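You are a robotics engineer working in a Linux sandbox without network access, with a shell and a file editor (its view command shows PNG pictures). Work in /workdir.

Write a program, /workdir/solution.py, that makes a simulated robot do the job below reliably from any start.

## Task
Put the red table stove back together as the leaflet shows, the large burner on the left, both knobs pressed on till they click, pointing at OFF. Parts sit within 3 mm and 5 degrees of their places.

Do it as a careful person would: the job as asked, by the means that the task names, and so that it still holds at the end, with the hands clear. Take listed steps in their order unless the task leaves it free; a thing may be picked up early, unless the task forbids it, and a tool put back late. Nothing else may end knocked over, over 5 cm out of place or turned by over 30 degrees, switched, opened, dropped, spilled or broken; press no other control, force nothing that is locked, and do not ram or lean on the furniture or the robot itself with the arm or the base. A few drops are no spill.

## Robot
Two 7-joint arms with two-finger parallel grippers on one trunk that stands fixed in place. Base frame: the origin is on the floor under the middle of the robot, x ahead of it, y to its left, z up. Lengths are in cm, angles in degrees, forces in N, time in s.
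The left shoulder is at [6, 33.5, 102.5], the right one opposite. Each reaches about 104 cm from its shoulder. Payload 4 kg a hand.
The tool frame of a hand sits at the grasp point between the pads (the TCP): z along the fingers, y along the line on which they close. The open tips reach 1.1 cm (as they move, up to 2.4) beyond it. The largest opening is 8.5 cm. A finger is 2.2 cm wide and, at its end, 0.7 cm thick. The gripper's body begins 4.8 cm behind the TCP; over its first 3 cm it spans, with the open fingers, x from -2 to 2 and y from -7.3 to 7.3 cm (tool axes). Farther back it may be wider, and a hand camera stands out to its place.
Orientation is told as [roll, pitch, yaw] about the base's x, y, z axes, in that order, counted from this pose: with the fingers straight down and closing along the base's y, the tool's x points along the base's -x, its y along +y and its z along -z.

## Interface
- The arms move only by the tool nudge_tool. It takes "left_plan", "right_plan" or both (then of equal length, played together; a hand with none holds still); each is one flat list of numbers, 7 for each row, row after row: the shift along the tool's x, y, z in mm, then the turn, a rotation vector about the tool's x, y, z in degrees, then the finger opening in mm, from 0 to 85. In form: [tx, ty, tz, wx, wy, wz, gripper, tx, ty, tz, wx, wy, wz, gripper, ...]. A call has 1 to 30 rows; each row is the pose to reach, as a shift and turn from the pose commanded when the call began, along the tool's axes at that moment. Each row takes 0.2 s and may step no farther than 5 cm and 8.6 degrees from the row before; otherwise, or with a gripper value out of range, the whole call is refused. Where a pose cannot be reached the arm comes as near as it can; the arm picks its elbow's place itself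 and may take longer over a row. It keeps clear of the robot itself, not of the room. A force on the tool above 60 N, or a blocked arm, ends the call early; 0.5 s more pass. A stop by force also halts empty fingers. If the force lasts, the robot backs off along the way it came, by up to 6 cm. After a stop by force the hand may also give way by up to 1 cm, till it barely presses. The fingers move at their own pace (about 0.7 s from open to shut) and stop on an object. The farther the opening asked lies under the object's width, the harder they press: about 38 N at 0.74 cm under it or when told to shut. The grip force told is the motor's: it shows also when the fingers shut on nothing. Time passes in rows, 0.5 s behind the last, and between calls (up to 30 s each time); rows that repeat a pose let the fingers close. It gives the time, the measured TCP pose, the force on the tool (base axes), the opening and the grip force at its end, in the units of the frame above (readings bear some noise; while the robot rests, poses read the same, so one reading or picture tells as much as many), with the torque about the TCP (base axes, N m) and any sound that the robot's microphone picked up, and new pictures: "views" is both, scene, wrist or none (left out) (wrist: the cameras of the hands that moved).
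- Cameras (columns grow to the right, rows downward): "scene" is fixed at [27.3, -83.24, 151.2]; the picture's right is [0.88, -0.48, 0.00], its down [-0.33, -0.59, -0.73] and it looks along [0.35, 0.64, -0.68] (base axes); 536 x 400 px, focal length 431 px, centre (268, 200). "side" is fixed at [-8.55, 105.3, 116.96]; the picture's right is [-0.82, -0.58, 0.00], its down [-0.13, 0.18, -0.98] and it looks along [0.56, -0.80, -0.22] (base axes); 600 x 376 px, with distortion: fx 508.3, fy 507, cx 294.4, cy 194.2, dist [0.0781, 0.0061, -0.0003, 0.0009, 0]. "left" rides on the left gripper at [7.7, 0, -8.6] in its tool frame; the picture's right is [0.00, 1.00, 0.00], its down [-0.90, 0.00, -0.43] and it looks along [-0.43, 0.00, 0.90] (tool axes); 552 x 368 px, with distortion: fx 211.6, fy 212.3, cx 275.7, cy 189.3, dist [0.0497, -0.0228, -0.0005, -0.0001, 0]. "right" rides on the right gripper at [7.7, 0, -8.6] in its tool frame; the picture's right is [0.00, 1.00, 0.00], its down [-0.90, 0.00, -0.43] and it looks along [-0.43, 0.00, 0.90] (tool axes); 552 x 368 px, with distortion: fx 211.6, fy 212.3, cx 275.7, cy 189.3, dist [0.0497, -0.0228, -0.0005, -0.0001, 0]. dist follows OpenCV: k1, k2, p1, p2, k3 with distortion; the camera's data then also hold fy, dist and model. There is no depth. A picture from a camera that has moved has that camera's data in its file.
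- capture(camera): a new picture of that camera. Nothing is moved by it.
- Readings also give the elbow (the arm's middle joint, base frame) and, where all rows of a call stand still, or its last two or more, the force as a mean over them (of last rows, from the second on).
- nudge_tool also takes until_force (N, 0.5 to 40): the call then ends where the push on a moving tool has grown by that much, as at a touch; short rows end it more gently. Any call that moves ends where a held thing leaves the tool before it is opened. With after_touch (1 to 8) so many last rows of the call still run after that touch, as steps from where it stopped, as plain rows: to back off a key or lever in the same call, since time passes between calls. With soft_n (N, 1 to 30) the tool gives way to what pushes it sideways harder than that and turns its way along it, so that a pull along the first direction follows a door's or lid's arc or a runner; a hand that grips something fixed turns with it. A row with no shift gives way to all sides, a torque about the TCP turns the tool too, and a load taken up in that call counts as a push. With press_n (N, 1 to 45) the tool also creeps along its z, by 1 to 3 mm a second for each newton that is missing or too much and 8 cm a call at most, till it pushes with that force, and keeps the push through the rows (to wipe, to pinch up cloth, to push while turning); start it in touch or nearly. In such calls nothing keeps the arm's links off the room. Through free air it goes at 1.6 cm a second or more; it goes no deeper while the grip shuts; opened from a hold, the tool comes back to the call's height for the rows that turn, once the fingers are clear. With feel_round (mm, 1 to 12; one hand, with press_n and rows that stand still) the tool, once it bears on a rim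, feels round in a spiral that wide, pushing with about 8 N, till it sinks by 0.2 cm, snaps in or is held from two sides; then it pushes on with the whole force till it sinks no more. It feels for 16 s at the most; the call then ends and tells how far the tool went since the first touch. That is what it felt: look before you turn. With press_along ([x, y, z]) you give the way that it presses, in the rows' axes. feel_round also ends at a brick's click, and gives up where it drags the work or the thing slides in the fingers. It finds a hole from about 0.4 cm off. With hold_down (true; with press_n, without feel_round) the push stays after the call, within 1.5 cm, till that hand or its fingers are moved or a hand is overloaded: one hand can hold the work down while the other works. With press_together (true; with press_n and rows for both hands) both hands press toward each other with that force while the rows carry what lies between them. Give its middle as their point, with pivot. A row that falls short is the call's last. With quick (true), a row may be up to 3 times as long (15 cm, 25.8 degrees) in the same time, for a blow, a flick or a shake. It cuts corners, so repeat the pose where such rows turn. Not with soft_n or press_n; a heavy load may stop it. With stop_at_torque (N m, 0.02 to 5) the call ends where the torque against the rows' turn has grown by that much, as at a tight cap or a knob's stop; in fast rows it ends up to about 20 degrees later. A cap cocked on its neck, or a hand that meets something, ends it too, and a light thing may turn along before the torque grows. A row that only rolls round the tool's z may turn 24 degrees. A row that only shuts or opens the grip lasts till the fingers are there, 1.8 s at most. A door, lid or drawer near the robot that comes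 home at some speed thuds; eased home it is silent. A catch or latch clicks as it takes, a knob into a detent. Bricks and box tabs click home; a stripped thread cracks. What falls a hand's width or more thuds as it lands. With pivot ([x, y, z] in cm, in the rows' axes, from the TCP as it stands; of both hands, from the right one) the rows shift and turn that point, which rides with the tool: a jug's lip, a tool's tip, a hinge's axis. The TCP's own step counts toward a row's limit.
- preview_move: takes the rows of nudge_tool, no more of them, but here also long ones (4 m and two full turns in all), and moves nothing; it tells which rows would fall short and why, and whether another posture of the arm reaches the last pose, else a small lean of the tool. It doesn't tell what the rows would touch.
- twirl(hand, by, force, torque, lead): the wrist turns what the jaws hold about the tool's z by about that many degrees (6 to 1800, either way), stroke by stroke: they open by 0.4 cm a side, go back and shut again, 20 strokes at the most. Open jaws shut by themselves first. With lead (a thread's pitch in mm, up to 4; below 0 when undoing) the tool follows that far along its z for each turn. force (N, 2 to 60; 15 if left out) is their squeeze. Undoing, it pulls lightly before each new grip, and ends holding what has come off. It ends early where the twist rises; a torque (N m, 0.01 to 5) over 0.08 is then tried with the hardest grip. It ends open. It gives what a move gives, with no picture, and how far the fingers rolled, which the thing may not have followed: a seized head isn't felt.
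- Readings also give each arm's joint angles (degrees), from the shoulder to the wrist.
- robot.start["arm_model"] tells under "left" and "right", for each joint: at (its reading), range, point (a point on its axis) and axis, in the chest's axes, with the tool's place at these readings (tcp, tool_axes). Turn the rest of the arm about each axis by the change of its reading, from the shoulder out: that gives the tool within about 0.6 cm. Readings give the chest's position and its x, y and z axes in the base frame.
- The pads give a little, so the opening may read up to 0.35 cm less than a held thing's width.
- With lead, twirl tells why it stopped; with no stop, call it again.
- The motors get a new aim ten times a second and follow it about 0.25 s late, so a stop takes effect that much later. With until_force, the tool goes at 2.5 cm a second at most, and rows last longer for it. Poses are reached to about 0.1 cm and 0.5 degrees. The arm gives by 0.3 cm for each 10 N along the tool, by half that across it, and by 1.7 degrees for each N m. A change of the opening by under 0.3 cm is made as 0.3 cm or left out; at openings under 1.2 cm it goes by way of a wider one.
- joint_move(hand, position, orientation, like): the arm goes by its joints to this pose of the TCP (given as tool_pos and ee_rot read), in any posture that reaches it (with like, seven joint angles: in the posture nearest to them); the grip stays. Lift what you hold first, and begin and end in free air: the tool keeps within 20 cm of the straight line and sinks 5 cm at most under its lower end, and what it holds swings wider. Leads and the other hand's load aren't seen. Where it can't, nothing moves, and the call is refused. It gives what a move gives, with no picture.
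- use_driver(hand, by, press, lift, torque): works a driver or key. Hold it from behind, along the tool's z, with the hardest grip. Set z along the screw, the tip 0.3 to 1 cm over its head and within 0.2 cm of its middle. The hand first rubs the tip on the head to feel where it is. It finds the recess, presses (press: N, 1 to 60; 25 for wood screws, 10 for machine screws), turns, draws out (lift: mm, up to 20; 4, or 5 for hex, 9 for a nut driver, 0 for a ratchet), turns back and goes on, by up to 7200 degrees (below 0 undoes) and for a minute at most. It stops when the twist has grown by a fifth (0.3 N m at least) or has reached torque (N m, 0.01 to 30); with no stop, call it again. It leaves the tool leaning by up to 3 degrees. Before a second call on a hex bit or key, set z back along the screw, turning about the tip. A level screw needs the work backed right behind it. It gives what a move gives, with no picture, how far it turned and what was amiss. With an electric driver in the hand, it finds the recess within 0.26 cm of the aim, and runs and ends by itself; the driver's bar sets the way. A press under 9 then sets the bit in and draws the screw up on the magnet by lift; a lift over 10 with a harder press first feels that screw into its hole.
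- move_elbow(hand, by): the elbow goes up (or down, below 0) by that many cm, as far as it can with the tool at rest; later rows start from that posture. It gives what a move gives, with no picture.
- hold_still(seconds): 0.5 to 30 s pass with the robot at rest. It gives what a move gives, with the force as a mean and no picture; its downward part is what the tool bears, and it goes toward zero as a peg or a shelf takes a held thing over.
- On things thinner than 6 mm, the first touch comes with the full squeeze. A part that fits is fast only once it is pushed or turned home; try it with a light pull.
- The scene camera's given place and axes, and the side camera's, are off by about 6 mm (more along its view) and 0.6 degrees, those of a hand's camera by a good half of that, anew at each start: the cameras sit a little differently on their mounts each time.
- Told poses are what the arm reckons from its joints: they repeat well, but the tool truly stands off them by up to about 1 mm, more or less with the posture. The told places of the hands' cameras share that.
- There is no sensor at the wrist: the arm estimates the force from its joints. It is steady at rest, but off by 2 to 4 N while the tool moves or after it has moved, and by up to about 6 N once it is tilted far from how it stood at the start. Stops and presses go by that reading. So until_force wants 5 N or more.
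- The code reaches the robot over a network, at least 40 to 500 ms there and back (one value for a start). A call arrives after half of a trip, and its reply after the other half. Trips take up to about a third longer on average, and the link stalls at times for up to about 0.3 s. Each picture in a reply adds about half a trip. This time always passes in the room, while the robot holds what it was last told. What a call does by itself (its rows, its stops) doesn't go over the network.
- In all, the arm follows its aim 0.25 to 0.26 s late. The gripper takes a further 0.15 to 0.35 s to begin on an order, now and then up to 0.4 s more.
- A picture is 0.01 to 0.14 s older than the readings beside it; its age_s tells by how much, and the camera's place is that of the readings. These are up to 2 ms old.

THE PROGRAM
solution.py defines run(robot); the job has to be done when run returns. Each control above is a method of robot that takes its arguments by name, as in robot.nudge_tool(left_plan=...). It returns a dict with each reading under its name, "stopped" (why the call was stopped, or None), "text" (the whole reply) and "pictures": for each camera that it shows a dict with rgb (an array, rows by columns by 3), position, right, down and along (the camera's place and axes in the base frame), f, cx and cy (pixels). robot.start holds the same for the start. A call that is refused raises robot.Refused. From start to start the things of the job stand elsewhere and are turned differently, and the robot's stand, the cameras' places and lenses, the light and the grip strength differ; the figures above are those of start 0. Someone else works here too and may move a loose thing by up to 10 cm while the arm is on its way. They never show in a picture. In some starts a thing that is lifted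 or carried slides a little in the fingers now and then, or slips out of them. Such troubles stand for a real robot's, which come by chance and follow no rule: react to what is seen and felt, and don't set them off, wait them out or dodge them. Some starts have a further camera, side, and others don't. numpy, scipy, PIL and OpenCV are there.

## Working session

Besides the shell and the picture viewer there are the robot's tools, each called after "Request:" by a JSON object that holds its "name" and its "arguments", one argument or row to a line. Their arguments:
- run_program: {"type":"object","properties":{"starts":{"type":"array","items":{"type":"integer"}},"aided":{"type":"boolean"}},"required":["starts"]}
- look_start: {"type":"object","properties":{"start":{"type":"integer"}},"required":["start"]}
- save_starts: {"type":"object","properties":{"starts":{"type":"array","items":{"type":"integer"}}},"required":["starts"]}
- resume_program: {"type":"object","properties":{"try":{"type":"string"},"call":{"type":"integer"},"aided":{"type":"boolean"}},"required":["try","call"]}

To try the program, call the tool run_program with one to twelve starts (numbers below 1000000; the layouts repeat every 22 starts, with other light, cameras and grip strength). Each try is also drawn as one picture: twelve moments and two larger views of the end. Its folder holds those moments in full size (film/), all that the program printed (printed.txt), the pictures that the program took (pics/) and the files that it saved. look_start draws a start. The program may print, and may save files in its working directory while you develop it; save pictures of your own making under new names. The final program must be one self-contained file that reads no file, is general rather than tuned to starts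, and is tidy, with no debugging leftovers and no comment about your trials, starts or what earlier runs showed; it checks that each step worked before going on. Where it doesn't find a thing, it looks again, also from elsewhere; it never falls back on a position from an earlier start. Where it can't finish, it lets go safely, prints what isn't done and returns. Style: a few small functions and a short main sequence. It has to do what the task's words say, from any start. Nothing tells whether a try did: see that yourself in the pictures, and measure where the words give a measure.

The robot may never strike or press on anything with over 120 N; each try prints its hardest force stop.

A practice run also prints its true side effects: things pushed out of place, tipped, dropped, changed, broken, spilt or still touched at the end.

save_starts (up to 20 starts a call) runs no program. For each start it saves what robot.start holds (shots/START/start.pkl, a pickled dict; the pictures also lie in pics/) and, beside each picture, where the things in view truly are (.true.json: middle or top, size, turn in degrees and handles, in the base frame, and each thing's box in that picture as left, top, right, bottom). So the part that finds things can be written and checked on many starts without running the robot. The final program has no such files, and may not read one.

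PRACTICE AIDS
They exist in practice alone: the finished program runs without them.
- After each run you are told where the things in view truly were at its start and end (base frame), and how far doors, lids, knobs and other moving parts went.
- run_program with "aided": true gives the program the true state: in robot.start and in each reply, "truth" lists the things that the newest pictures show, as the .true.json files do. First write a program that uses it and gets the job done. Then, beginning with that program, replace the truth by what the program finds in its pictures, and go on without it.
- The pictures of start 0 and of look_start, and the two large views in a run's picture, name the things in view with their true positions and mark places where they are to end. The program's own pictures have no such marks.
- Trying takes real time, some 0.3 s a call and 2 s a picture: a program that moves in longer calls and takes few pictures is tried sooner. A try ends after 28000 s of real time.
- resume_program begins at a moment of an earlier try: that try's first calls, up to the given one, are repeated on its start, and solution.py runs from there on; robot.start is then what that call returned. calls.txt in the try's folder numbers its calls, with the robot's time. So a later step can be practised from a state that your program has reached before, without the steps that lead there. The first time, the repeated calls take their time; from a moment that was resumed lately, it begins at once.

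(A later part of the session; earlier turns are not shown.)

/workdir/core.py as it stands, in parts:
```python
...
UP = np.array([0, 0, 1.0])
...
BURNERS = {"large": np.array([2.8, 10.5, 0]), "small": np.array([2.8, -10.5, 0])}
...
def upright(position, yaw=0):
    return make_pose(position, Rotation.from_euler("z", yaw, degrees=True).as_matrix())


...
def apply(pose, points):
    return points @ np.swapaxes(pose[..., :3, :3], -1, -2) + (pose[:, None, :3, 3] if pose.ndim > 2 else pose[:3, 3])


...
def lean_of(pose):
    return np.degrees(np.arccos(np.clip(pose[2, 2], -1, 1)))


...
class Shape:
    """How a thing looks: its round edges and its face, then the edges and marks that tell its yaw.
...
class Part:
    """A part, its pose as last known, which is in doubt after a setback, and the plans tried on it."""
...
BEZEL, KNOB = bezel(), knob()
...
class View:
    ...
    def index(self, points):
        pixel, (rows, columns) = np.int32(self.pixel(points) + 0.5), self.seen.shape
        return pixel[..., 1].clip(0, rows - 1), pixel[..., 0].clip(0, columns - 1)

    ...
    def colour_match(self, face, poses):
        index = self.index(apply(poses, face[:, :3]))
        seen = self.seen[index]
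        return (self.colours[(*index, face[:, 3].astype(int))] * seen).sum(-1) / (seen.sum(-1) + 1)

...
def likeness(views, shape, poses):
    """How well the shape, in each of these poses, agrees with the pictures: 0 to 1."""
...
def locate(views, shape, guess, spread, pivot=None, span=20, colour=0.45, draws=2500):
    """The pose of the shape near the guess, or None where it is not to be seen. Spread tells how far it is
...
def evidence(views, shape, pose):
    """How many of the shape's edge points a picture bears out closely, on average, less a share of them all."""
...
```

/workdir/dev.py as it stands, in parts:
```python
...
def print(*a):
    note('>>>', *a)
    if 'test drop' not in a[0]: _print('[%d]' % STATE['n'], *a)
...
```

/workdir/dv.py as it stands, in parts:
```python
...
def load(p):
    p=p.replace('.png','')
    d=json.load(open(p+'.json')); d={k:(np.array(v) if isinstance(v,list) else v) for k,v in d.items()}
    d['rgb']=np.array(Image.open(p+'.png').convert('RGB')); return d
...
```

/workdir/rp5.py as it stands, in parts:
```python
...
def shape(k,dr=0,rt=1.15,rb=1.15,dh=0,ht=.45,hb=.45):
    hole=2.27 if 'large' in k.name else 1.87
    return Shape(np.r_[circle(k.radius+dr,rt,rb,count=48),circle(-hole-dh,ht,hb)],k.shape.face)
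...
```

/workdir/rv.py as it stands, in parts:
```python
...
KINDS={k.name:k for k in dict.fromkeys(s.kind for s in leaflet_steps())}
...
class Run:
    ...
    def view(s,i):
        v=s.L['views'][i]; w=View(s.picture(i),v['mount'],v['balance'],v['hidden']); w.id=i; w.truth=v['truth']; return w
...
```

```bash
cd /workdir && cat ds.py s2.py q5.py; nproc; python3 - <<'EOF'
import pickle
L=pickle.load(open('runs/029_start3003/log.pkl','rb')); print(L.keys()); print(L['views'][-1]['truth'][0])
EOF
```

```text
"""builds tmp/ds.pkl: logged searches for fallen parts (views, last known place, truth)"""
from rv import *
import re
D=[]
for rn in ('018_start0','018_start12','018_start7'):
    R=Run(rn)
    for e in R.L['truth']:
        t=e['true']
        if t['centre'][2]>70: D.append(dict(run=rn,name=e['name'],views=e['views'],last=e['pose'],true=t,stove=e['stove'],others=[]))
for d in sorted(glob.glob('runs/02[0-9]*')):
    rn=d[5:]
    try: R=Run(rn)
    except Exception: continue
    seen=[];last=None
    for l in open(d+'/log.txt'):
        m=re.match(r'\[(\d+) .*DROP (.*) \[(.*)\]',l)
        if m: last=np.array(m[3].split(),float)
        m=re.match(r'\[(\d+) .* search \d+s (.*?) (DOUBT|U|D) err .*/(\d+) \[(.*)\]',l)
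        if not m: continue
        c,name,tilt=int(m[1]),m[2],int(m[4]); ids=[i for i,v in enumerate(R.L['views']) if v['call']<=c][-3:]
        tr=R.L['views'][ids[-1]]['truth']; look=np.mean([R.L['views'][i]['position'] for i in ids],0)
        ts=[t for t in tr if name in t['name'] and not (name=='knob' and 'bezel' in t['name']) and t['tilt']==tilt]
        if not ts: continue
        t=min(ts,key=lambda t:norm(t['centre']-look)); key=(name,tuple(t['centre']))
        if seen.count(key)>=2 or norm((t['centre']-look)[:2])>19: continue
        seen.append(key); st=[t for v in R.L['views'][:12] for t in v['truth'] if t['name']=='red table stove'][0]['centre']
        pos=np.array(m[5].split(),float)-UP*KINDS[name].height/2 if m[3]=='DOUBT' else last if last is not None and norm((last-look)[:2])<10 else np.r_[look[:2],76]
        others=[(k,np.array(u['centre'])) for u in tr for k in KINDS if u is not t and k in u['name'] and not (k=='knob' and 'bezel' in u['name'])]
        D.append(dict(run=rn,name=name,views=ids,last=upright(pos),true=t,stove=upright(np.r_[st[:2],80]),others=others))
pickle.dump(D,open('tmp/ds.pkl','wb'))
import collections
print(len(D))
for k in ('ring','cup','crown','cap','support','bezel','knob'): print(k,sorted(e['true']['tilt'] for e in D if k in e['name']))
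"""offline test of search on tmp/ds.pkl. s2.py words mintilt maxtilt [part k n]"""
from rv import *
import time,os
class FakeCell(Cell):
    def __init__(s,stove,loose): s.arms=[]; s.stove=stove; s.loose=loose; s.placed={}; s.leaflet=None
exec(os.environ.get('SET',''))
D=pickle.load(open('tmp/ds.pkl','rb')); Rs={}; ims=[]; good=n=0
sel=[(k,e) for k,e in enumerate(D) if any(w in e['name'] for w in sys.argv[1].split(',')) and int(sys.argv[2])<=e['true']['tilt']<=int(sys.argv[3])]
sel=[(k,e) for k,e in sel if k not in (70,72,73)]
if os.environ.get('K'): sel=[(k,e) for k,e in sel if k in eval(os.environ['K'])]
if len(sys.argv)>4: sel=sel[int(sys.argv[4])::2]
for k,e in sel:
    t=e['true']; R=Rs[e['run']]=Rs.get(e['run']) or Run(e['run'])
    vs=[R.view(i) for i in e['views']]; part=Part(KINDS[e['name']],e['last'],True)
    if sum(v.seen[v.index(np.array(t['centre']))] for v in vs)<2: continue
    cell=FakeCell(e['stove'],[part]+[Part(KINDS[n_],upright(c-UP*KINDS[n_].height/2)) for n_,c in e['others']])
    core.look_around=lambda *a: (out.clear(),vs)[1]; out=[]; w=core.ways_to_lie
    def ww(*a): r=list(w(*a)); out.extend((x,p,a[3].side_view if a[4] else a[3].shape) for x,p in r); return r
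    core.ways_to_lie=ww; t0=time.process_time(); core.search(cell,part,0); core.ways_to_lie=w
    mid=part.middle; L=lean_of(part.pose); L=180-L if part.kind.upside_down else L; err=mid-t['centre']
    ok=not part.in_doubt and norm(err)<.55 and abs(L-t['tilt'])<9; good+=ok; n+=1; out.sort(key=lambda o:-o[0])
    if not ok or os.environ.get('V'): print(k,e['name'].replace('burner ',''),'true',t['tilt'],'mv %.0f'%norm((e['last'][:2,3]-t['centre'][:2])),'ok ' if ok else 'BAD','NONE' if part.in_doubt else '' if ok else '%.0f %s'%(L,err),' '.join('%.0f'%(a)+('S' if sh.all_round else 'UD'[p.kind.upside_down])+'%.0f'%lean_of(p.pose)+'*'*int(norm(p.middle-t['centre'])<1) for a,p,sh in ([o for o in out if norm(o[1].middle-t['centre'])<1 and o[1].kind is out[0][1].kind][:1]+[o for o in out if not(norm(o[1].middle-t['centre'])<1 and o[1].kind is out[0][1].kind)][:1])),'%.0fs'%(time.process_time()-t0),flush=True)
    if not ok or os.environ.get('V')=='2':
        for v in vs: ims.append(label(crop(v,np.array(t['centre']),part.kind.radius+2,170,*((out[0][2],out[0][1].pose) if out else ())),f"{k}: {t['tilt']}"))
print(good,'of',n)
if ims: tile(ims,9,'tmp/a%s.png'%(sys.argv[4] if len(sys.argv)>4 else ''))
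import pickle,glob,numpy as np,collections
from core import *
np.set_printoptions(precision=2,suppress=True,linewidth=200)
D=collections.defaultdict(list)
for d in sorted(glob.glob('runs/02[3489]_*')):
    try: L=pickle.load(open(d+'/log.pkl','rb'))
    except Exception as e: continue
    for f in L['fits']:
        if f['who']!='is_home' or not f['ok']: continue
        T=L['views'][f['views'][-1]]['truth']; name=f['name']; p=f['pose'][:3,3]
        c=[t for t in T if name in t['name'] and not(name=='knob' and 'bezel' in t['name'])]
        t=min(c,key=lambda t:norm(np.array(t['centre'][:2])-p[:2])); tc=np.array(t['centre'][:2])
        g=f['guess'][:2,3]
        off=(2.8,0) if name not in('knob','bezel') else(-8.3,0)
        sx=round(g[0]-off[0]); nom=np.array([sx+off[0],round(g[1]*2)/2])
        D[name.split()[-1]].append((norm(p[:2]-g),norm(tc-nom),norm(p[:2]-tc),norm(g-nom),d[5:]))
for k,v in D.items():
    a=np.array([x[:4] for x in v]); print(k,len(a))
    for n,col in zip(('seen off aim','true off nominal','meas err','aim off nominal'),a.T): print('   %-18s'%n,np.percentile(col,[50,90,97,100]))
    print('   worst',[(np.array(x[:4]),x[4]) for x in sorted(v,key=lambda x:-x[1])[:4]])
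2
dict_keys(['views', 'fits', 'calls', 'truth'])
{'name': 'large drip ring', 'centre': [76.9, 10.5, 80.6], 'size': [13.4, 13.4, 1.2], 'yaw': 170.0, 'tilt': 0, 'foot_top_z': [80.0, 81.2]}
```

```bash
cd /workdir && cat > q6.py <<'EOF'
import pickle,glob,numpy as np,collections,re
from core import *
np.set_printoptions(precision=2,suppress=True,linewidth=200)
rows=[]
for d in sorted(glob.glob('runs/02[3489]_*')):
    try: L=pickle.load(open(d+'/log.pkl','rb'))
    except Exception as e: continue
    T=L['views'][-1]['truth']
    txt=open(d+'/log.txt').read(); m=re.findall(r'calib right \[.*?\] \[(.*?)\] (\S+)',txt)
    if not m: continue
    st=upright(np.array(m[0][0].split(),float),float(m[0][1])); nomst=np.array([round(st[0,3]),round(st[1,3]/5)*5])
    for size,spot in BURNERS.items():
        nom=nomst+spot[:2]; cal=apply(st,spot)[:2]-nom
        aims={}
        for f in L['fits']:
            if f['who']=='aim_at' and f['ok'] and norm(f['pose'][:2,3]-nom)<1: aims.setdefault(f['name'].split()[-1],[]).append(f['pose'][:2,3]-nom)
        fin={}
        for k in ('ring','cup','crown','cap','support'):
            c=[t for t in T if size in t['name'] and k in t['name']]
            if c and norm(np.array(c[0]['centre'][:2])-nom)<1: fin[k]=np.array(c[0]['centre'][:2])-nom
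        if len(fin)==5 and all(k in aims for k in ('seat','cup','crown','rim')): rows.append((d[5:],size,cal,aims,fin))
print(len(rows))
def st(n,a): a=np.array(a); r=norm(a,axis=1); print('%-28s mean %s rms %.3f pct %s'%(n,a.mean(0),np.sqrt((r**2).mean()),np.percentile(r,[50,90,100])))
st('calib axis err',[r[2] for r in rows])
st('seat (ring) err',[r[3]['seat'][0] for r in rows]); st('seat (cup) err',[r[3]['seat'][-1] for r in rows])
st('cup meas err',[r[3]['cup'][-1]-r[4]['cup'] for r in rows]); st('crown meas err',[r[3]['crown'][-1]-r[4]['crown'] for r in rows]); st('rim meas err',[r[3]['rim'][-1]-r[4]['ring'] for r in rows])
for k in ('ring','cup','crown','cap','support'): st('final '+k,[r[4][k] for r in rows])
st('crown-cup',[r[4]['crown']-r[4]['cup'] for r in rows]); st('cap-crown',[r[4]['cap']-r[4]['crown'] for r in rows]); st('support-ring',[r[4]['support']-r[4]['ring'] for r in rows])
st('cup meas - seat meas',[r[3]['cup'][-1]-r[3]['seat'][-1] for r in rows]); st('crown meas - seat meas',[r[3]['crown'][-1]-r[3]['seat'][-1] for r in rows])
st('  as estimate of cup off',[r[3]['cup'][-1]-r[3]['seat'][-1]-r[4]['cup'] for r in rows]); st('  as estimate of crown off',[r[3]['crown'][-1]-r[3]['seat'][-1]-r[4]['crown'] for r in rows])
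st('  (mean seat) cup off',[r[3]['cup'][-1]-np.mean(r[3]['seat'],0)-r[4]['cup'] for r in rows]); st('  (mean seat) crown off',[r[3]['crown'][-1]-np.mean(r[3]['seat'],0)-r[4]['crown'] for r in rows])
st('  (calib) cup off',[r[3]['cup'][-1]-r[2]-r[4]['cup'] for r in rows]); st('  (calib) crown off',[r[3]['crown'][-1]-r[2]-r[4]['crown'] for r in rows])
pickle.dump(rows,open('tmp/stack.pkl','wb'))
EOF
python3 q6.py
```

```text
59
calib axis err               mean [-0.05 -0.02] rms 0.113 pct [0.1  0.16 0.22]
seat (ring) err              mean [-0.01 -0.01] rms 0.093 pct [0.07 0.14 0.26]
seat (cup) err               mean [-0.02 -0.03] rms 0.091 pct [0.07 0.13 0.21]
cup meas err                 mean [-0.03  0.02] rms 0.108 pct [0.09 0.16 0.21]
crown meas err               mean [-0.01  0.01] rms 0.098 pct [0.09 0.15 0.2 ]
rim meas err                 mean [-0.01  0.02] rms 0.111 pct [0.09 0.17 0.23]
final ring                   mean [ 0.   -0.03] rms 0.086 pct [0.1  0.1  0.14]
final cup                    mean [ 0.02 -0.03] rms 0.079 pct [0.1  0.11 0.14]
final crown                  mean [ 0.01 -0.02] rms 0.097 pct [0.1  0.14 0.2 ]
final cap                    mean [-0.    0.01] rms 0.102 pct [0.1  0.14 0.22]
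final support                mean [ 0.01 -0.02] rms 0.123 pct [0.1  0.2  0.32]
crown-cup                    mean [-0.01  0.02] rms 0.086 pct [0.1 0.1 0.2]
cap-crown                    mean [-0.01  0.03] rms 0.076 pct [0.   0.14 0.14]
support-ring                 mean [0.01 0.01] rms 0.103 pct [0.1  0.14 0.22]
cup meas - seat meas         mean [0.   0.01] rms 0.094 pct [0.05 0.16 0.33]
crown meas - seat meas       mean [0.01 0.02] rms 0.100 pct [0.08 0.15 0.24]
  as estimate of cup off     mean [-0.02  0.05] rms 0.106 pct [0.08 0.14 0.33]
  as estimate of crown off   mean [0.   0.04] rms 0.085 pct [0.07 0.13 0.19]
  (mean seat) cup off        mean [-0.02  0.04] rms 0.093 pct [0.08 0.12 0.26]
  (mean seat) crown off      mean [0.   0.03] rms 0.084 pct [0.07 0.13 0.22]
  (calib) cup off            mean [0.02 0.04] rms 0.105 pct [0.08 0.15 0.28]
  (calib) crown off          mean [0.04 0.03] rms 0.108 pct [0.08 0.18 0.22]
```

```bash
cd /workdir && cat > q7.py <<'EOF'
from rv import *
import collections,sys
D=collections.defaultdict(list)
for d in sorted(glob.glob('runs/02[489]_*'))[int(sys.argv[1])::2]:
    try: R=Run(d[5:])
    except Exception as e: continue
    for f in R.L['fits']:
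        if f['who']!='is_home': continue
        name=f['name']; k=KINDS[name]; vs=[R.view(i) for i in f['views']]; g=f['guess']
        c=[t for t in vs[-1].truth if name in t['name'] and not(name=='knob' and 'bezel' in t['name'])]
        t=min(c,key=lambda t:norm(np.array(t['centre'][:2])-g[:2,3])); terr=np.array(t['centre'])-apply(g,UP*k.height/2)
        p=locate(vs,k.shape,g,(0.15,0.15,0.5,0.3,0.3,5))
        D[name.split()[-1]].append((d[5:],f['views'][0],f['ok'],terr,t['tilt'],None if p is None else (p-g)[:3,3],None if p is None else evidence(vs,k.shape,p),None if p is None else lean_of(p)))
pickle.dump(dict(D),open('tmp/home%s.pkl'%sys.argv[1],'wb'))
EOF
(OMP_NUM_THREADS=1 python3 q7.py 0 & OMP_NUM_THREADS=1 python3 q7.py 1; wait) ; python3 - <<'EOF'
import pickle,numpy as np
np.set_printoptions(precision=2,suppress=True,linewidth=200)
A,B=[pickle.load(open('/workdir/tmp/home%d.pkl'%i,'rb')) for i in (0,1)]
for k in A:
    v=A[k]+B.get(k,[]); good=[x for x in v if np.linalg.norm(x[3][:2])<.4 and abs(x[3][2])<.2 and x[4]<4]
    f=[x for x in good if x[5] is not None]
    print(k,len(v),'good',len(good),'old none',sum(not x[2] for x in good),'new none',len(good)-len(f),'dz',np.percentile([x[5][2] for x in f],[0,3,50,97,100]),'dxy',np.percentile([np.linalg.norm(x[5][:2]) for x in f],[50,97,100]),'ev',np.percentile([x[6] for x in f],[0,10,50]))
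    for x in v:
        if not any(x is g for g in good): print('    notgood',x)
EOF
```

```text
ring 46 good 46 old none 0 new none 0 dz [-0.09 -0.09 -0.04  0.01  0.01] dxy [0.07 0.16 0.2 ] ev [21.   29.65 33.75]
support 46 good 45 old none 1 new none 0 dz [-0.02 -0.01  0.04  0.08  0.09] dxy [0.08 0.28 0.33] ev [31.73 37.36 40.82]
    notgood ('029_start3007', 162, True, array([-0.16, -0.39, -0.07]), 0, array([-0.13, -0.18,  0.05]), np.float64(44.69725853063401), np.float64(0.0588482975466987))
bezel 48 good 48 old none 0 new none 0 dz [-0.14 -0.11 -0.06  0.01  0.02] dxy [0.07 0.16 0.29] ev [21.69 23.21 25.44]
cup 52 good 52 old none 0 new none 0 dz [-0.19 -0.17 -0.05  0.03  0.07] dxy [0.05 0.14 0.28] ev [19.68 25.16 30.24]
crown 48 good 48 old none 0 new none 0 dz [-0.06 -0.05 -0.01  0.11  0.15] dxy [0.05 0.16 0.2 ] ev [17.55 20.28 25.33]
cap 43 good 43 old none 0 new none 0 dz [-0.11 -0.06  0.02  0.11  0.17] dxy [0.05 0.18 0.27] ev [ 9.94 13.75 16.54]
knob 41 good 41 old none 0 new none 3 dz [-0.01 -0.    0.06  0.13  0.18] dxy [0.06 0.16 0.28] ev [20.23 22.93 25.68]
```

```bash
cd /workdir && cat > q8.py <<'EOF'
import pickle,glob,numpy as np,collections,re
np.set_printoptions(precision=2,suppress=True,linewidth=200)
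D=collections.defaultdict(list)
for d in sorted(glob.glob('runs/02[3489]_*')):
    try: L=pickle.load(open(d+'/log.pkl','rb'))
    except Exception as e: continue
    plans=[(int(m[1]),m[2],int(m[3])) for m in re.finditer(r'\[(\d+) \S+ PLAN (.*?) cost \S+ \S+ tilt (\S+)',open(d+'/log.txt').read())]
    off=0
    if len(L['calls'])<max([p[0] for p in plans]+[0]): continue
    prev={'left':85,'right':85}
    for i,(name,kw,r) in enumerate(L['calls']):
        for s in prev:
            if s+'_plan' in kw:
                o=kw[s+'_plan'][-1]
                if o==0 and prev[s]>0:
                    p=[p for p in plans if p[0]<=i]
                    if p: D[p[-1][1]+' open %.1f'%(prev[s]/10)].append(r[s+'_gripper_width'])
                prev[s]=o
for k in sorted(D): print('%-32s'%k,len(D[k]),np.percentile(D[k],[0,3,10,50,90,97,100]))
EOF
python3 q8.py
```

```text
bezel open 6.0                   97 [0.   4.23 4.24 4.32 4.4  4.41 4.41]
knob open 2.8                    75 [1.18 1.18 1.19 1.2  1.22 1.22 1.22]
knob open 5.0                    75 [0.   1.67 3.28 3.38 3.4  3.4  3.41]
large burner cap open 7.0        46 [5.31 5.31 5.31 5.36 5.4  5.4  5.41]
large burner crown open 7.4      46 [0.   5.62 5.65 5.74 5.8  5.81 5.81]
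large burner cup open 7.0        56 [5.32 5.35 5.36 5.39 5.4  5.42 5.56]
large drip ring open 1.5         47 [0.34 0.34 0.35 0.45 0.55 0.57 0.57]
large pan support open 2.6       40 [0.55 0.55 0.55 0.56 0.57 0.57 0.58]
small burner cap open 6.0        46 [4.31 4.31 4.32 4.37 4.41 4.41 4.41]
small burner crown open 6.4      54 [4.64 4.65 4.66 4.76 4.81 4.81 4.89]
small burner cup open 6.0        52 [4.32 4.33 4.35 4.37 4.4  4.41 4.41]
small drip ring open 1.5         46 [0.34 0.37 0.42 0.49 0.57 0.57 0.57]
small pan support open 2.6       42 [0.55 0.55 0.55 0.56 0.57 0.57 0.58]
```

```bash
cd /workdir && cat > q9.py <<'EOF'
from rv import *
A,B=[pickle.load(open('/workdir/tmp/home%d.pkl'%i,'rb')) for i in (0,1)]
of=core.fit
for x in A['knob']+B['knob']:
    if x[5] is not None: continue
    R=Run(x[0]); f=[f for f in R.L['fits'] if f['who']=='is_home' and f['views'][0]==x[1]][0]; vs=[R.view(i) for i in f['views']]; g=f['guess']
    print(x[0],x[1])
    for z in (0.02,0.5):
        def ff(*a):
            r=of(*a); print('    ',z,r[2],'share %.2f'%r[1],[round(float(max(v.colour_match(p,r[0]) for v in vs)),2) for p in (KNOB.shape.face,KNOB.shape.marks)]); return r
        core.fit=ff; locate(vs,KNOB.shape,g,(0.15,0.15,z,0.3,0.3,5))
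EOF
python3 q9.py
```

```text
029_start3007 395
     0.02 [0. 0. 0. 0. 0. 0.] share 0.00 [0.0, 0.0]
     0.02 [ 0. -0.  0. -0. -0.  0.] share 0.00 [0.0, 0.0]
     0.02 [ 0. -0.  0.  0.  0.  0.] share 0.00 [0.0, 0.0]
     0.02 [-0. -0. -0.  0.  0.  0.] share 0.00 [0.0, 0.0]
     0.02 [-0.  0. -0.  0. -0. -0.] share 0.00 [0.0, 0.0]
     0.02 [-0. -0.  0. -0. -0. -0.] share 0.00 [0.0, 0.0]
     0.02 [-0. -0. -0.  0. -0. -0.] share 0.00 [0.0, 0.0]
     0.5 [0. 0. 0. 0. 0. 0.] share 0.00 [0.0, 0.0]
     0.5 [ 0. -0.  0. -0. -0.  0.] share 0.00 [0.0, 0.0]
     0.5 [ 0. -0.  0.  0.  0.  0.] share 0.00 [0.0, 0.0]
     0.5 [-0. -0. -0.  0.  0.  0.] share 0.00 [0.0, 0.0]
     0.5 [-0.  0. -0.  0. -0. -0.] share 0.00 [0.0, 0.0]
     0.5 [-0. -0.  0. -0. -0. -0.] share 0.00 [0.0, 0.0]
     0.5 [-0. -0. -0.  0. -0. -0.] share 0.00 [0.0, 0.0]
029_start3007 408
     0.02 [0. 0. 0. 0. 0. 0.] share 0.00 [0.0, 0.0]
     0.02 [ 0. -0.  0. -0. -0.  0.] share 0.00 [0.0, 0.0]
     0.02 [ 0. -0.  0.  0.  0.  0.] share 0.00 [0.0, 0.0]
     0.02 [-0. -0. -0.  0.  0.  0.] share 0.00 [0.0, 0.0]
     0.02 [-0.  0. -0.  0. -0. -0.] share 0.00 [0.0, 0.0]
     0.02 [-0. -0.  0. -0. -0. -0.] share 0.00 [0.0, 0.0]
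     0.02 [-0. -0. -0.  0. -0. -0.] share 0.00 [0.0, 0.0]
     0.5 [0. 0. 0. 0. 0. 0.] share 0.00 [0.0, 0.0]
     0.5 [ 0. -0.  0. -0. -0.  0.] share 0.00 [0.0, 0.0]
     0.5 [ 0. -0.  0.  0.  0.  0.] share 0.00 [0.0, 0.0]
     0.5 [-0. -0. -0.  0.  0.  0.] share 0.00 [0.0, 0.0]
     0.5 [-0.  0. -0.  0. -0. -0.] share 0.00 [0.0, 0.0]
     0.5 [-0. -0.  0. -0. -0. -0.] share 0.00 [0.0, 0.0]
     0.5 [-0. -0. -0.  0. -0. -0.] share 0.00 [0.0, 0.0]
029_start3002 334
     0.02 [0. 0. 0. 0. 0. 0.] share 0.00 [0.0, 0.0]
     0.02 [ 0. -0.  0. -0. -0.  0.] share 0.00 [0.0, 0.0]
     0.02 [ 0. -0.  0.  0.  0.  0.] share 0.00 [0.0, 0.0]
     0.02 [-0. -0. -0.  0.  0.  0.] share 0.00 [0.0, 0.0]
     0.02 [-0.  0. -0.  0. -0. -0.] share 0.00 [0.0, 0.0]
     0.02 [-0. -0.  0. -0. -0. -0.] share 0.00 [0.0, 0.0]
     0.02 [-0. -0. -0.  0. -0. -0.] share 0.00 [0.0, 0.0]
     0.5 [0. 0. 0. 0. 0. 0.] share 0.00 [0.0, 0.0]
     0.5 [ 0. -0.  0. -0. -0.  0.] share 0.00 [0.0, 0.0]
     0.5 [ 0. -0.  0.  0.  0.  0.] share 0.00 [0.0, 0.0]
     0.5 [-0. -0. -0.  0.  0.  0.] share 0.00 [0.0, 0.0]
     0.5 [-0.  0. -0.  0. -0. -0.] share 0.00 [0.0, 0.0]
     0.5 [-0. -0.  0. -0. -0. -0.] share 0.00 [0.0, 0.0]
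     0.5 [-0. -0. -0.  0. -0. -0.] share 0.00 [0.0, 0.0]
```

```bash
cd /workdir && python3 ds.py && cat > q10.py <<'EOF'
from rv import *
D=pickle.load(open('tmp/ds.pkl','rb')); Rs={}
class FakeCell(Cell):
    def __init__(s,stove,loose): s.arms=[]; s.stove=stove; s.loose=loose; s.placed={}; s.leaflet=None
for k,e in enumerate(D):
    t=e['true']
    if sys.argv[1] not in e['name'] or 25<t['tilt']<155: continue
    R=Rs[e['run']]=Rs.get(e['run']) or Run(e['run']); vs=[R.view(i) for i in e['views']]; kind=KINDS[e['name']]; c=np.array(t['centre'])
    if sum(v.seen[v.index(c)] for v in vs)<2: continue
    part=Part(kind,upright(c-UP*kind.height/2),True)
    cell=FakeCell(e['stove'],[part]+[Part(KINDS[n_],upright(c_-UP*KINDS[n_].height/2)) for n_,c_ in e['others']])
    out=[]
    for kd in (kind,kind.other_side):
        best=(0,None)
        for dz in (-0.35,0,0.35):
            p=locate(vs,kd.shape,upright(c+UP*(dz-kind.height/2)),(0.25,0.25,0.15,4,4,8),draws=400)
            if p is not None and evidence(vs,kd.shape,p)>best[0]: best=evidence(vs,kd.shape,p),p
        out.append(best)
    s=''
    if out[1][1] is not None and 'cap' in e['name']:
        sh=kind.other_side.shape; stem=Shape(sh.rims[48:],sh.face)
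        s='stem ev %.1f like %.2f'%(evidence(vs,stem,out[1][1]),likeness(vs,stem,out[1][1][None])[0])
    print(k,e['run'],e['name'],'tilt',t['tilt'],'z',c[2],'up %.1f down %.1f'%(out[0][0],out[1][0]),s,flush=True)
EOF
(OMP_NUM_THREADS=1 python3 q10.py cap > tmp/cap.txt & OMP_NUM_THREADS=1 python3 q10.py bezel > tmp/bez.txt; wait); sort -k7 -n tmp/cap.txt | sed 's/burner //; s/_start/ /'; sort -k5 -n tmp/bez.txt | sed 's/_start/ /'
```

```text
359
ring [0, 0, 0, 0, 0, 0, 0, 0, 0, 0, 0, 0, 0, 0, 0, 0, 0, 0, 0, 0, 0, 0, 0, 0, 4, 7, 8, 9, 13, 14, 21, 34, 34, 37, 37, 39, 39, 55]
cup [0, 0, 0, 0, 0, 0, 0, 0, 0, 0, 0, 0, 0, 0, 0, 0, 0, 0, 0, 0, 0, 0, 0, 0, 0, 0, 0, 0, 36, 37, 37, 42, 42, 42, 43, 68, 68, 69, 75, 75, 87, 87, 87, 90, 90, 90, 171, 180, 180, 180, 180, 180, 180, 180, 180, 180, 180, 180, 180]
crown [0, 0, 0, 0, 0, 0, 0, 0, 0, 0, 0, 0, 0, 0, 0, 0, 0, 0, 0, 0, 0, 0, 0, 0, 0, 0, 0, 0, 0, 2, 10, 17, 40, 76, 90, 90, 180, 180, 180, 180, 180, 180, 180, 180, 180, 180, 180]
cap [0, 0, 0, 0, 0, 0, 0, 0, 0, 0, 0, 0, 0, 0, 0, 0, 0, 0, 0, 0, 0, 0, 0, 0, 0, 23, 64, 90, 156, 180, 180, 180, 180, 180, 180, 180, 180, 180, 180, 180, 180, 180]
support [0, 0, 0, 0, 0, 0, 0, 0, 0, 0, 0, 0, 0, 0, 0, 0, 0, 0, 0, 0, 4, 4, 4, 7, 9, 30, 37, 38, 40, 41, 43, 50, 50, 91, 91]
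bezel [0, 0, 0, 0, 0, 0, 0, 0, 0, 0, 0, 0, 0, 0, 0, 0, 0, 0, 0, 0, 0, 0, 0, 0, 0, 0, 0, 0, 0, 26, 56, 56, 65, 180, 180, 180, 180, 180, 180, 180, 180, 180, 180, 180, 180, 180, 180, 180, 180]
knob [0, 0, 0, 0, 0, 0, 0, 0, 0, 0, 0, 0, 0, 0, 0, 0, 0, 0, 0, 0, 0, 0, 0, 0, 0, 0, 0, 0, 0, 0, 0, 0, 0, 0, 23, 25, 28, 90, 90, 90, 90, 90, 90, 106, 116, 128, 128, 128, 128, 128, 128, 128, 128, 128, 128, 128, 128, 128, 128, 128, 128, 128, 128, 128, 128, 128, 128, 128, 128, 128, 128, 128, 128, 128, 128, 128, 128, 128, 128, 128, 128, 128, 128, 128, 128, 180, 180, 180, 180]
101 023 315 large cap tilt 0 z 74.6 up 28.1 down 25.3 stem ev -3.0 like -0.06
138 028 1003 large cap tilt 0 z 74.6 up 29.5 down 31.3 stem ev 2.1 like 0.09
139 028 1003 small cap tilt 0 z 74.6 up 30.6 down 27.4 stem ev -3.1 like -0.05
141 028 1003 small cap tilt 0 z 74.6 up 30.2 down 27.9 stem ev -2.6 like -0.02
187 029 2002 large cap tilt 0 z 74.6 up 30.2 down 28.1 stem ev -2.1 like -0.03
216 029 3001 large cap tilt 0 z 74.6 up 29.1 down 27.2 stem ev -1.6 like -0.03
217 029 3001 small cap tilt 0 z 84.0 up 16.4 down 16.4 stem ev -0.3 like -0.02
232 029 3002 large cap tilt 0 z 80.6 up 25.7 down 23.0 stem ev -3.0 like -0.02
251 029 3003 large cap tilt 0 z 84.0 up 20.2 down 16.6 stem ev -3.9 like -0.01
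252 029 3003 small cap tilt 0 z 84.0 up 19.0 down 18.3 stem ev -0.8 like -0.01
254 029 3003 small cap tilt 0 z 74.6 up 28.7 down 26.6 stem ev -1.8 like -0.00
271 029 3004 large cap tilt 0 z 80.6 up 29.2 down 24.6 stem ev -4.5 like -0.01
272 029 3004 small cap tilt 0 z 80.6 up 24.9 down 21.9 stem ev -3.0 like -0.01
293 029 3005 large cap tilt 0 z 84.0 up 15.4 down 10.9 stem ev -3.8 like -0.00
295 029 3005 small cap tilt 0 z 74.6 up 30.2 down 30.2 stem ev 0.4 like 0.07
315 029 3006 large cap tilt 0 z 74.6 up 27.4 down 28.2 stem ev 0.6 like -0.01
316 029 3006 small cap tilt 0 z 80.6 up 27.9 down 24.8 stem ev -2.6 like -0.03
334 029 3007 large cap tilt 0 z 80.6 up 28.2 down 24.3 stem ev -3.4 like -0.01
335 029 3007 small cap tilt 0 z 84.0 up 16.4 down 15.5 stem ev -1.2 like -0.02
348 029 3008 large cap tilt 0 z 80.6 up 27.8 down 25.1 stem ev -3.0 like -0.03
349 029 3008 small cap tilt 0 z 84.0 up 22.4 down 22.3 stem ev -0.7 like -0.03
45 022 303 large cap tilt 0 z 74.6 up 30.6 down 29.1 stem ev -1.6 like 0.03
63 022 305 large cap tilt 0 z 74.6 up 28.3 down 27.7 stem ev -0.2 like -0.04
64 022 305 large cap tilt 0 z 83.1 up 24.2 down 21.4 stem ev -2.9 like -0.00
80 022 306 large cap tilt 0 z 74.6 up 26.2 down 27.4 stem ev 1.6 like 0.01
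233 029 3002 small cap tilt 23 z 80.8 up 14.4 down 13.2 stem ev 0.0 like 0.01
3 018 0 large cap tilt 156 z 75.5 up 17.0 down 27.3 stem ev 4.2 like 0.48
137 028 1003 large cap tilt 180 z 74.6 up 27.1 down 36.2 stem ev 9.5 like 0.48
140 028 1003 small cap tilt 180 z 74.6 up 23.4 down 29.1 stem ev 7.4 like 0.44
15 018 12 large cap tilt 180 z 74.6 up 24.6 down 32.2 stem ev 9.5 like 0.41
215 029 3001 large cap tilt 180 z 74.6 up 25.3 down 31.1 stem ev 6.1 like 0.23
25 018 7 large cap tilt 180 z 74.6 up 25.1 down 34.6 stem ev 9.9 like 0.40
253 029 3003 small cap tilt 180 z 74.6 up 28.8 down 36.8 stem ev 7.9 like 0.45
26 018 7 small cap tilt 180 z 74.6 up 27.9 down 34.9 stem ev 7.4 like 0.36
314 029 3006 large cap tilt 180 z 74.6 up 27.8 down 36.6 stem ev 9.1 like 0.42
4 018 0 small cap tilt 180 z 74.6 up 28.0 down 36.4 stem ev 8.5 like 0.45
44 022 303 large cap tilt 180 z 74.6 up 24.8 down 33.4 stem ev 8.7 like 0.41
60 022 305 large cap tilt 180 z 74.6 up 26.9 down 35.1 stem ev 8.6 like 0.48
62 022 305 large cap tilt 180 z 74.6 up 27.5 down 36.8 stem ev 9.7 like 0.52
79 022 306 large cap tilt 180 z 74.6 up 27.6 down 35.9 stem ev 8.3 like 0.35
125 024 317 bezel tilt 0 z 74.4 up 29.9 down 17.2 
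143 028 1005 bezel tilt 0 z 74.4 up 29.8 down 14.0 
145 028 1005 bezel tilt 0 z 74.4 up 29.9 down 17.2 
156 028 1015 bezel tilt 0 z 74.4 up 34.0 down 19.3 
158 028 1015 bezel tilt 0 z 74.4 up 30.9 down 15.5 
221 029 3001 bezel tilt 0 z 74.4 up 32.3 down 19.0 
222 029 3001 bezel tilt 0 z 74.4 up 32.4 down 16.6 
239 029 3002 bezel tilt 0 z 74.4 up 27.8 down 16.7 
240 029 3002 bezel tilt 0 z 80.4 up 28.1 down 18.1 
257 029 3003 bezel tilt 0 z 80.4 up 33.8 down 17.0 
258 029 3003 bezel tilt 0 z 80.4 up 27.4 down 18.3 
275 029 3004 bezel tilt 0 z 74.4 up 31.7 down 14.9 
276 029 3004 bezel tilt 0 z 80.4 up 23.5 down 15.0 
277 029 3004 bezel tilt 0 z 74.4 up 27.7 down 17.2 
299 029 3005 bezel tilt 0 z 80.4 up 29.5 down 17.6 
300 029 3005 bezel tilt 0 z 80.4 up 26.8 down 17.1 
320 029 3006 bezel tilt 0 z 80.4 up 34.8 down 16.8 
321 029 3006 bezel tilt 0 z 74.4 up 33.4 down 15.6 
322 029 3006 bezel tilt 0 z 80.4 up 28.6 down 16.9 
352 029 3008 bezel tilt 0 z 80.4 up 28.7 down 17.8 
354 029 3008 bezel tilt 0 z 74.4 up 29.6 down 16.0 
47 022 303 bezel tilt 0 z 74.4 up 29.0 down 13.6 
48 022 303 bezel tilt 0 z 74.4 up 23.0 down 14.9 
66 022 305 bezel tilt 0 z 74.4 up 31.4 down 15.9 
68 022 305 bezel tilt 0 z 74.4 up 31.8 down 17.0 
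82 022 306 bezel tilt 0 z 74.4 up 29.0 down 17.5 
84 022 306 bezel tilt 0 z 74.4 up 32.3 down 17.9 
89 023 308 bezel tilt 0 z 74.4 up 29.4 down 17.0 
90 023 309 bezel tilt 0 z 74.4 up 27.2 down 14.2 
115 024 1005 bezel tilt 180 z 74.4 up 9.3 down 35.4 
142 028 1005 bezel tilt 180 z 74.4 up 15.0 down 34.2 
144 028 1005 bezel tilt 180 z 74.4 up 9.8 down 33.9 
155 028 1015 bezel tilt 180 z 74.4 up 10.8 down 36.2 
157 028 1015 bezel tilt 180 z 74.4 up 12.4 down 34.9 
16 018 12 bezel tilt 180 z 74.4 up 9.9 down 37.8 
17 018 12 bezel tilt 180 z 74.4 up 10.3 down 32.1 
238 029 3002 bezel tilt 180 z 74.4 up 11.5 down 37.3 
27 018 7 bezel tilt 180 z 74.4 up 10.7 down 37.9 
28 018 7 bezel tilt 180 z 74.4 up 12.5 down 34.0 
46 022 303 bezel tilt 180 z 74.4 up 10.5 down 35.1 
5 018 0 bezel tilt 180 z 74.4 up 14.6 down 35.6 
65 022 305 bezel tilt 180 z 74.4 up 11.6 down 34.9 
67 022 305 bezel tilt 180 z 74.4 up 12.4 down 34.8 
81 022 306 bezel tilt 180 z 74.4 up 8.5 down 34.6 
83 022 306 bezel tilt 180 z 74.4 up 6.3 down 32.3 
```

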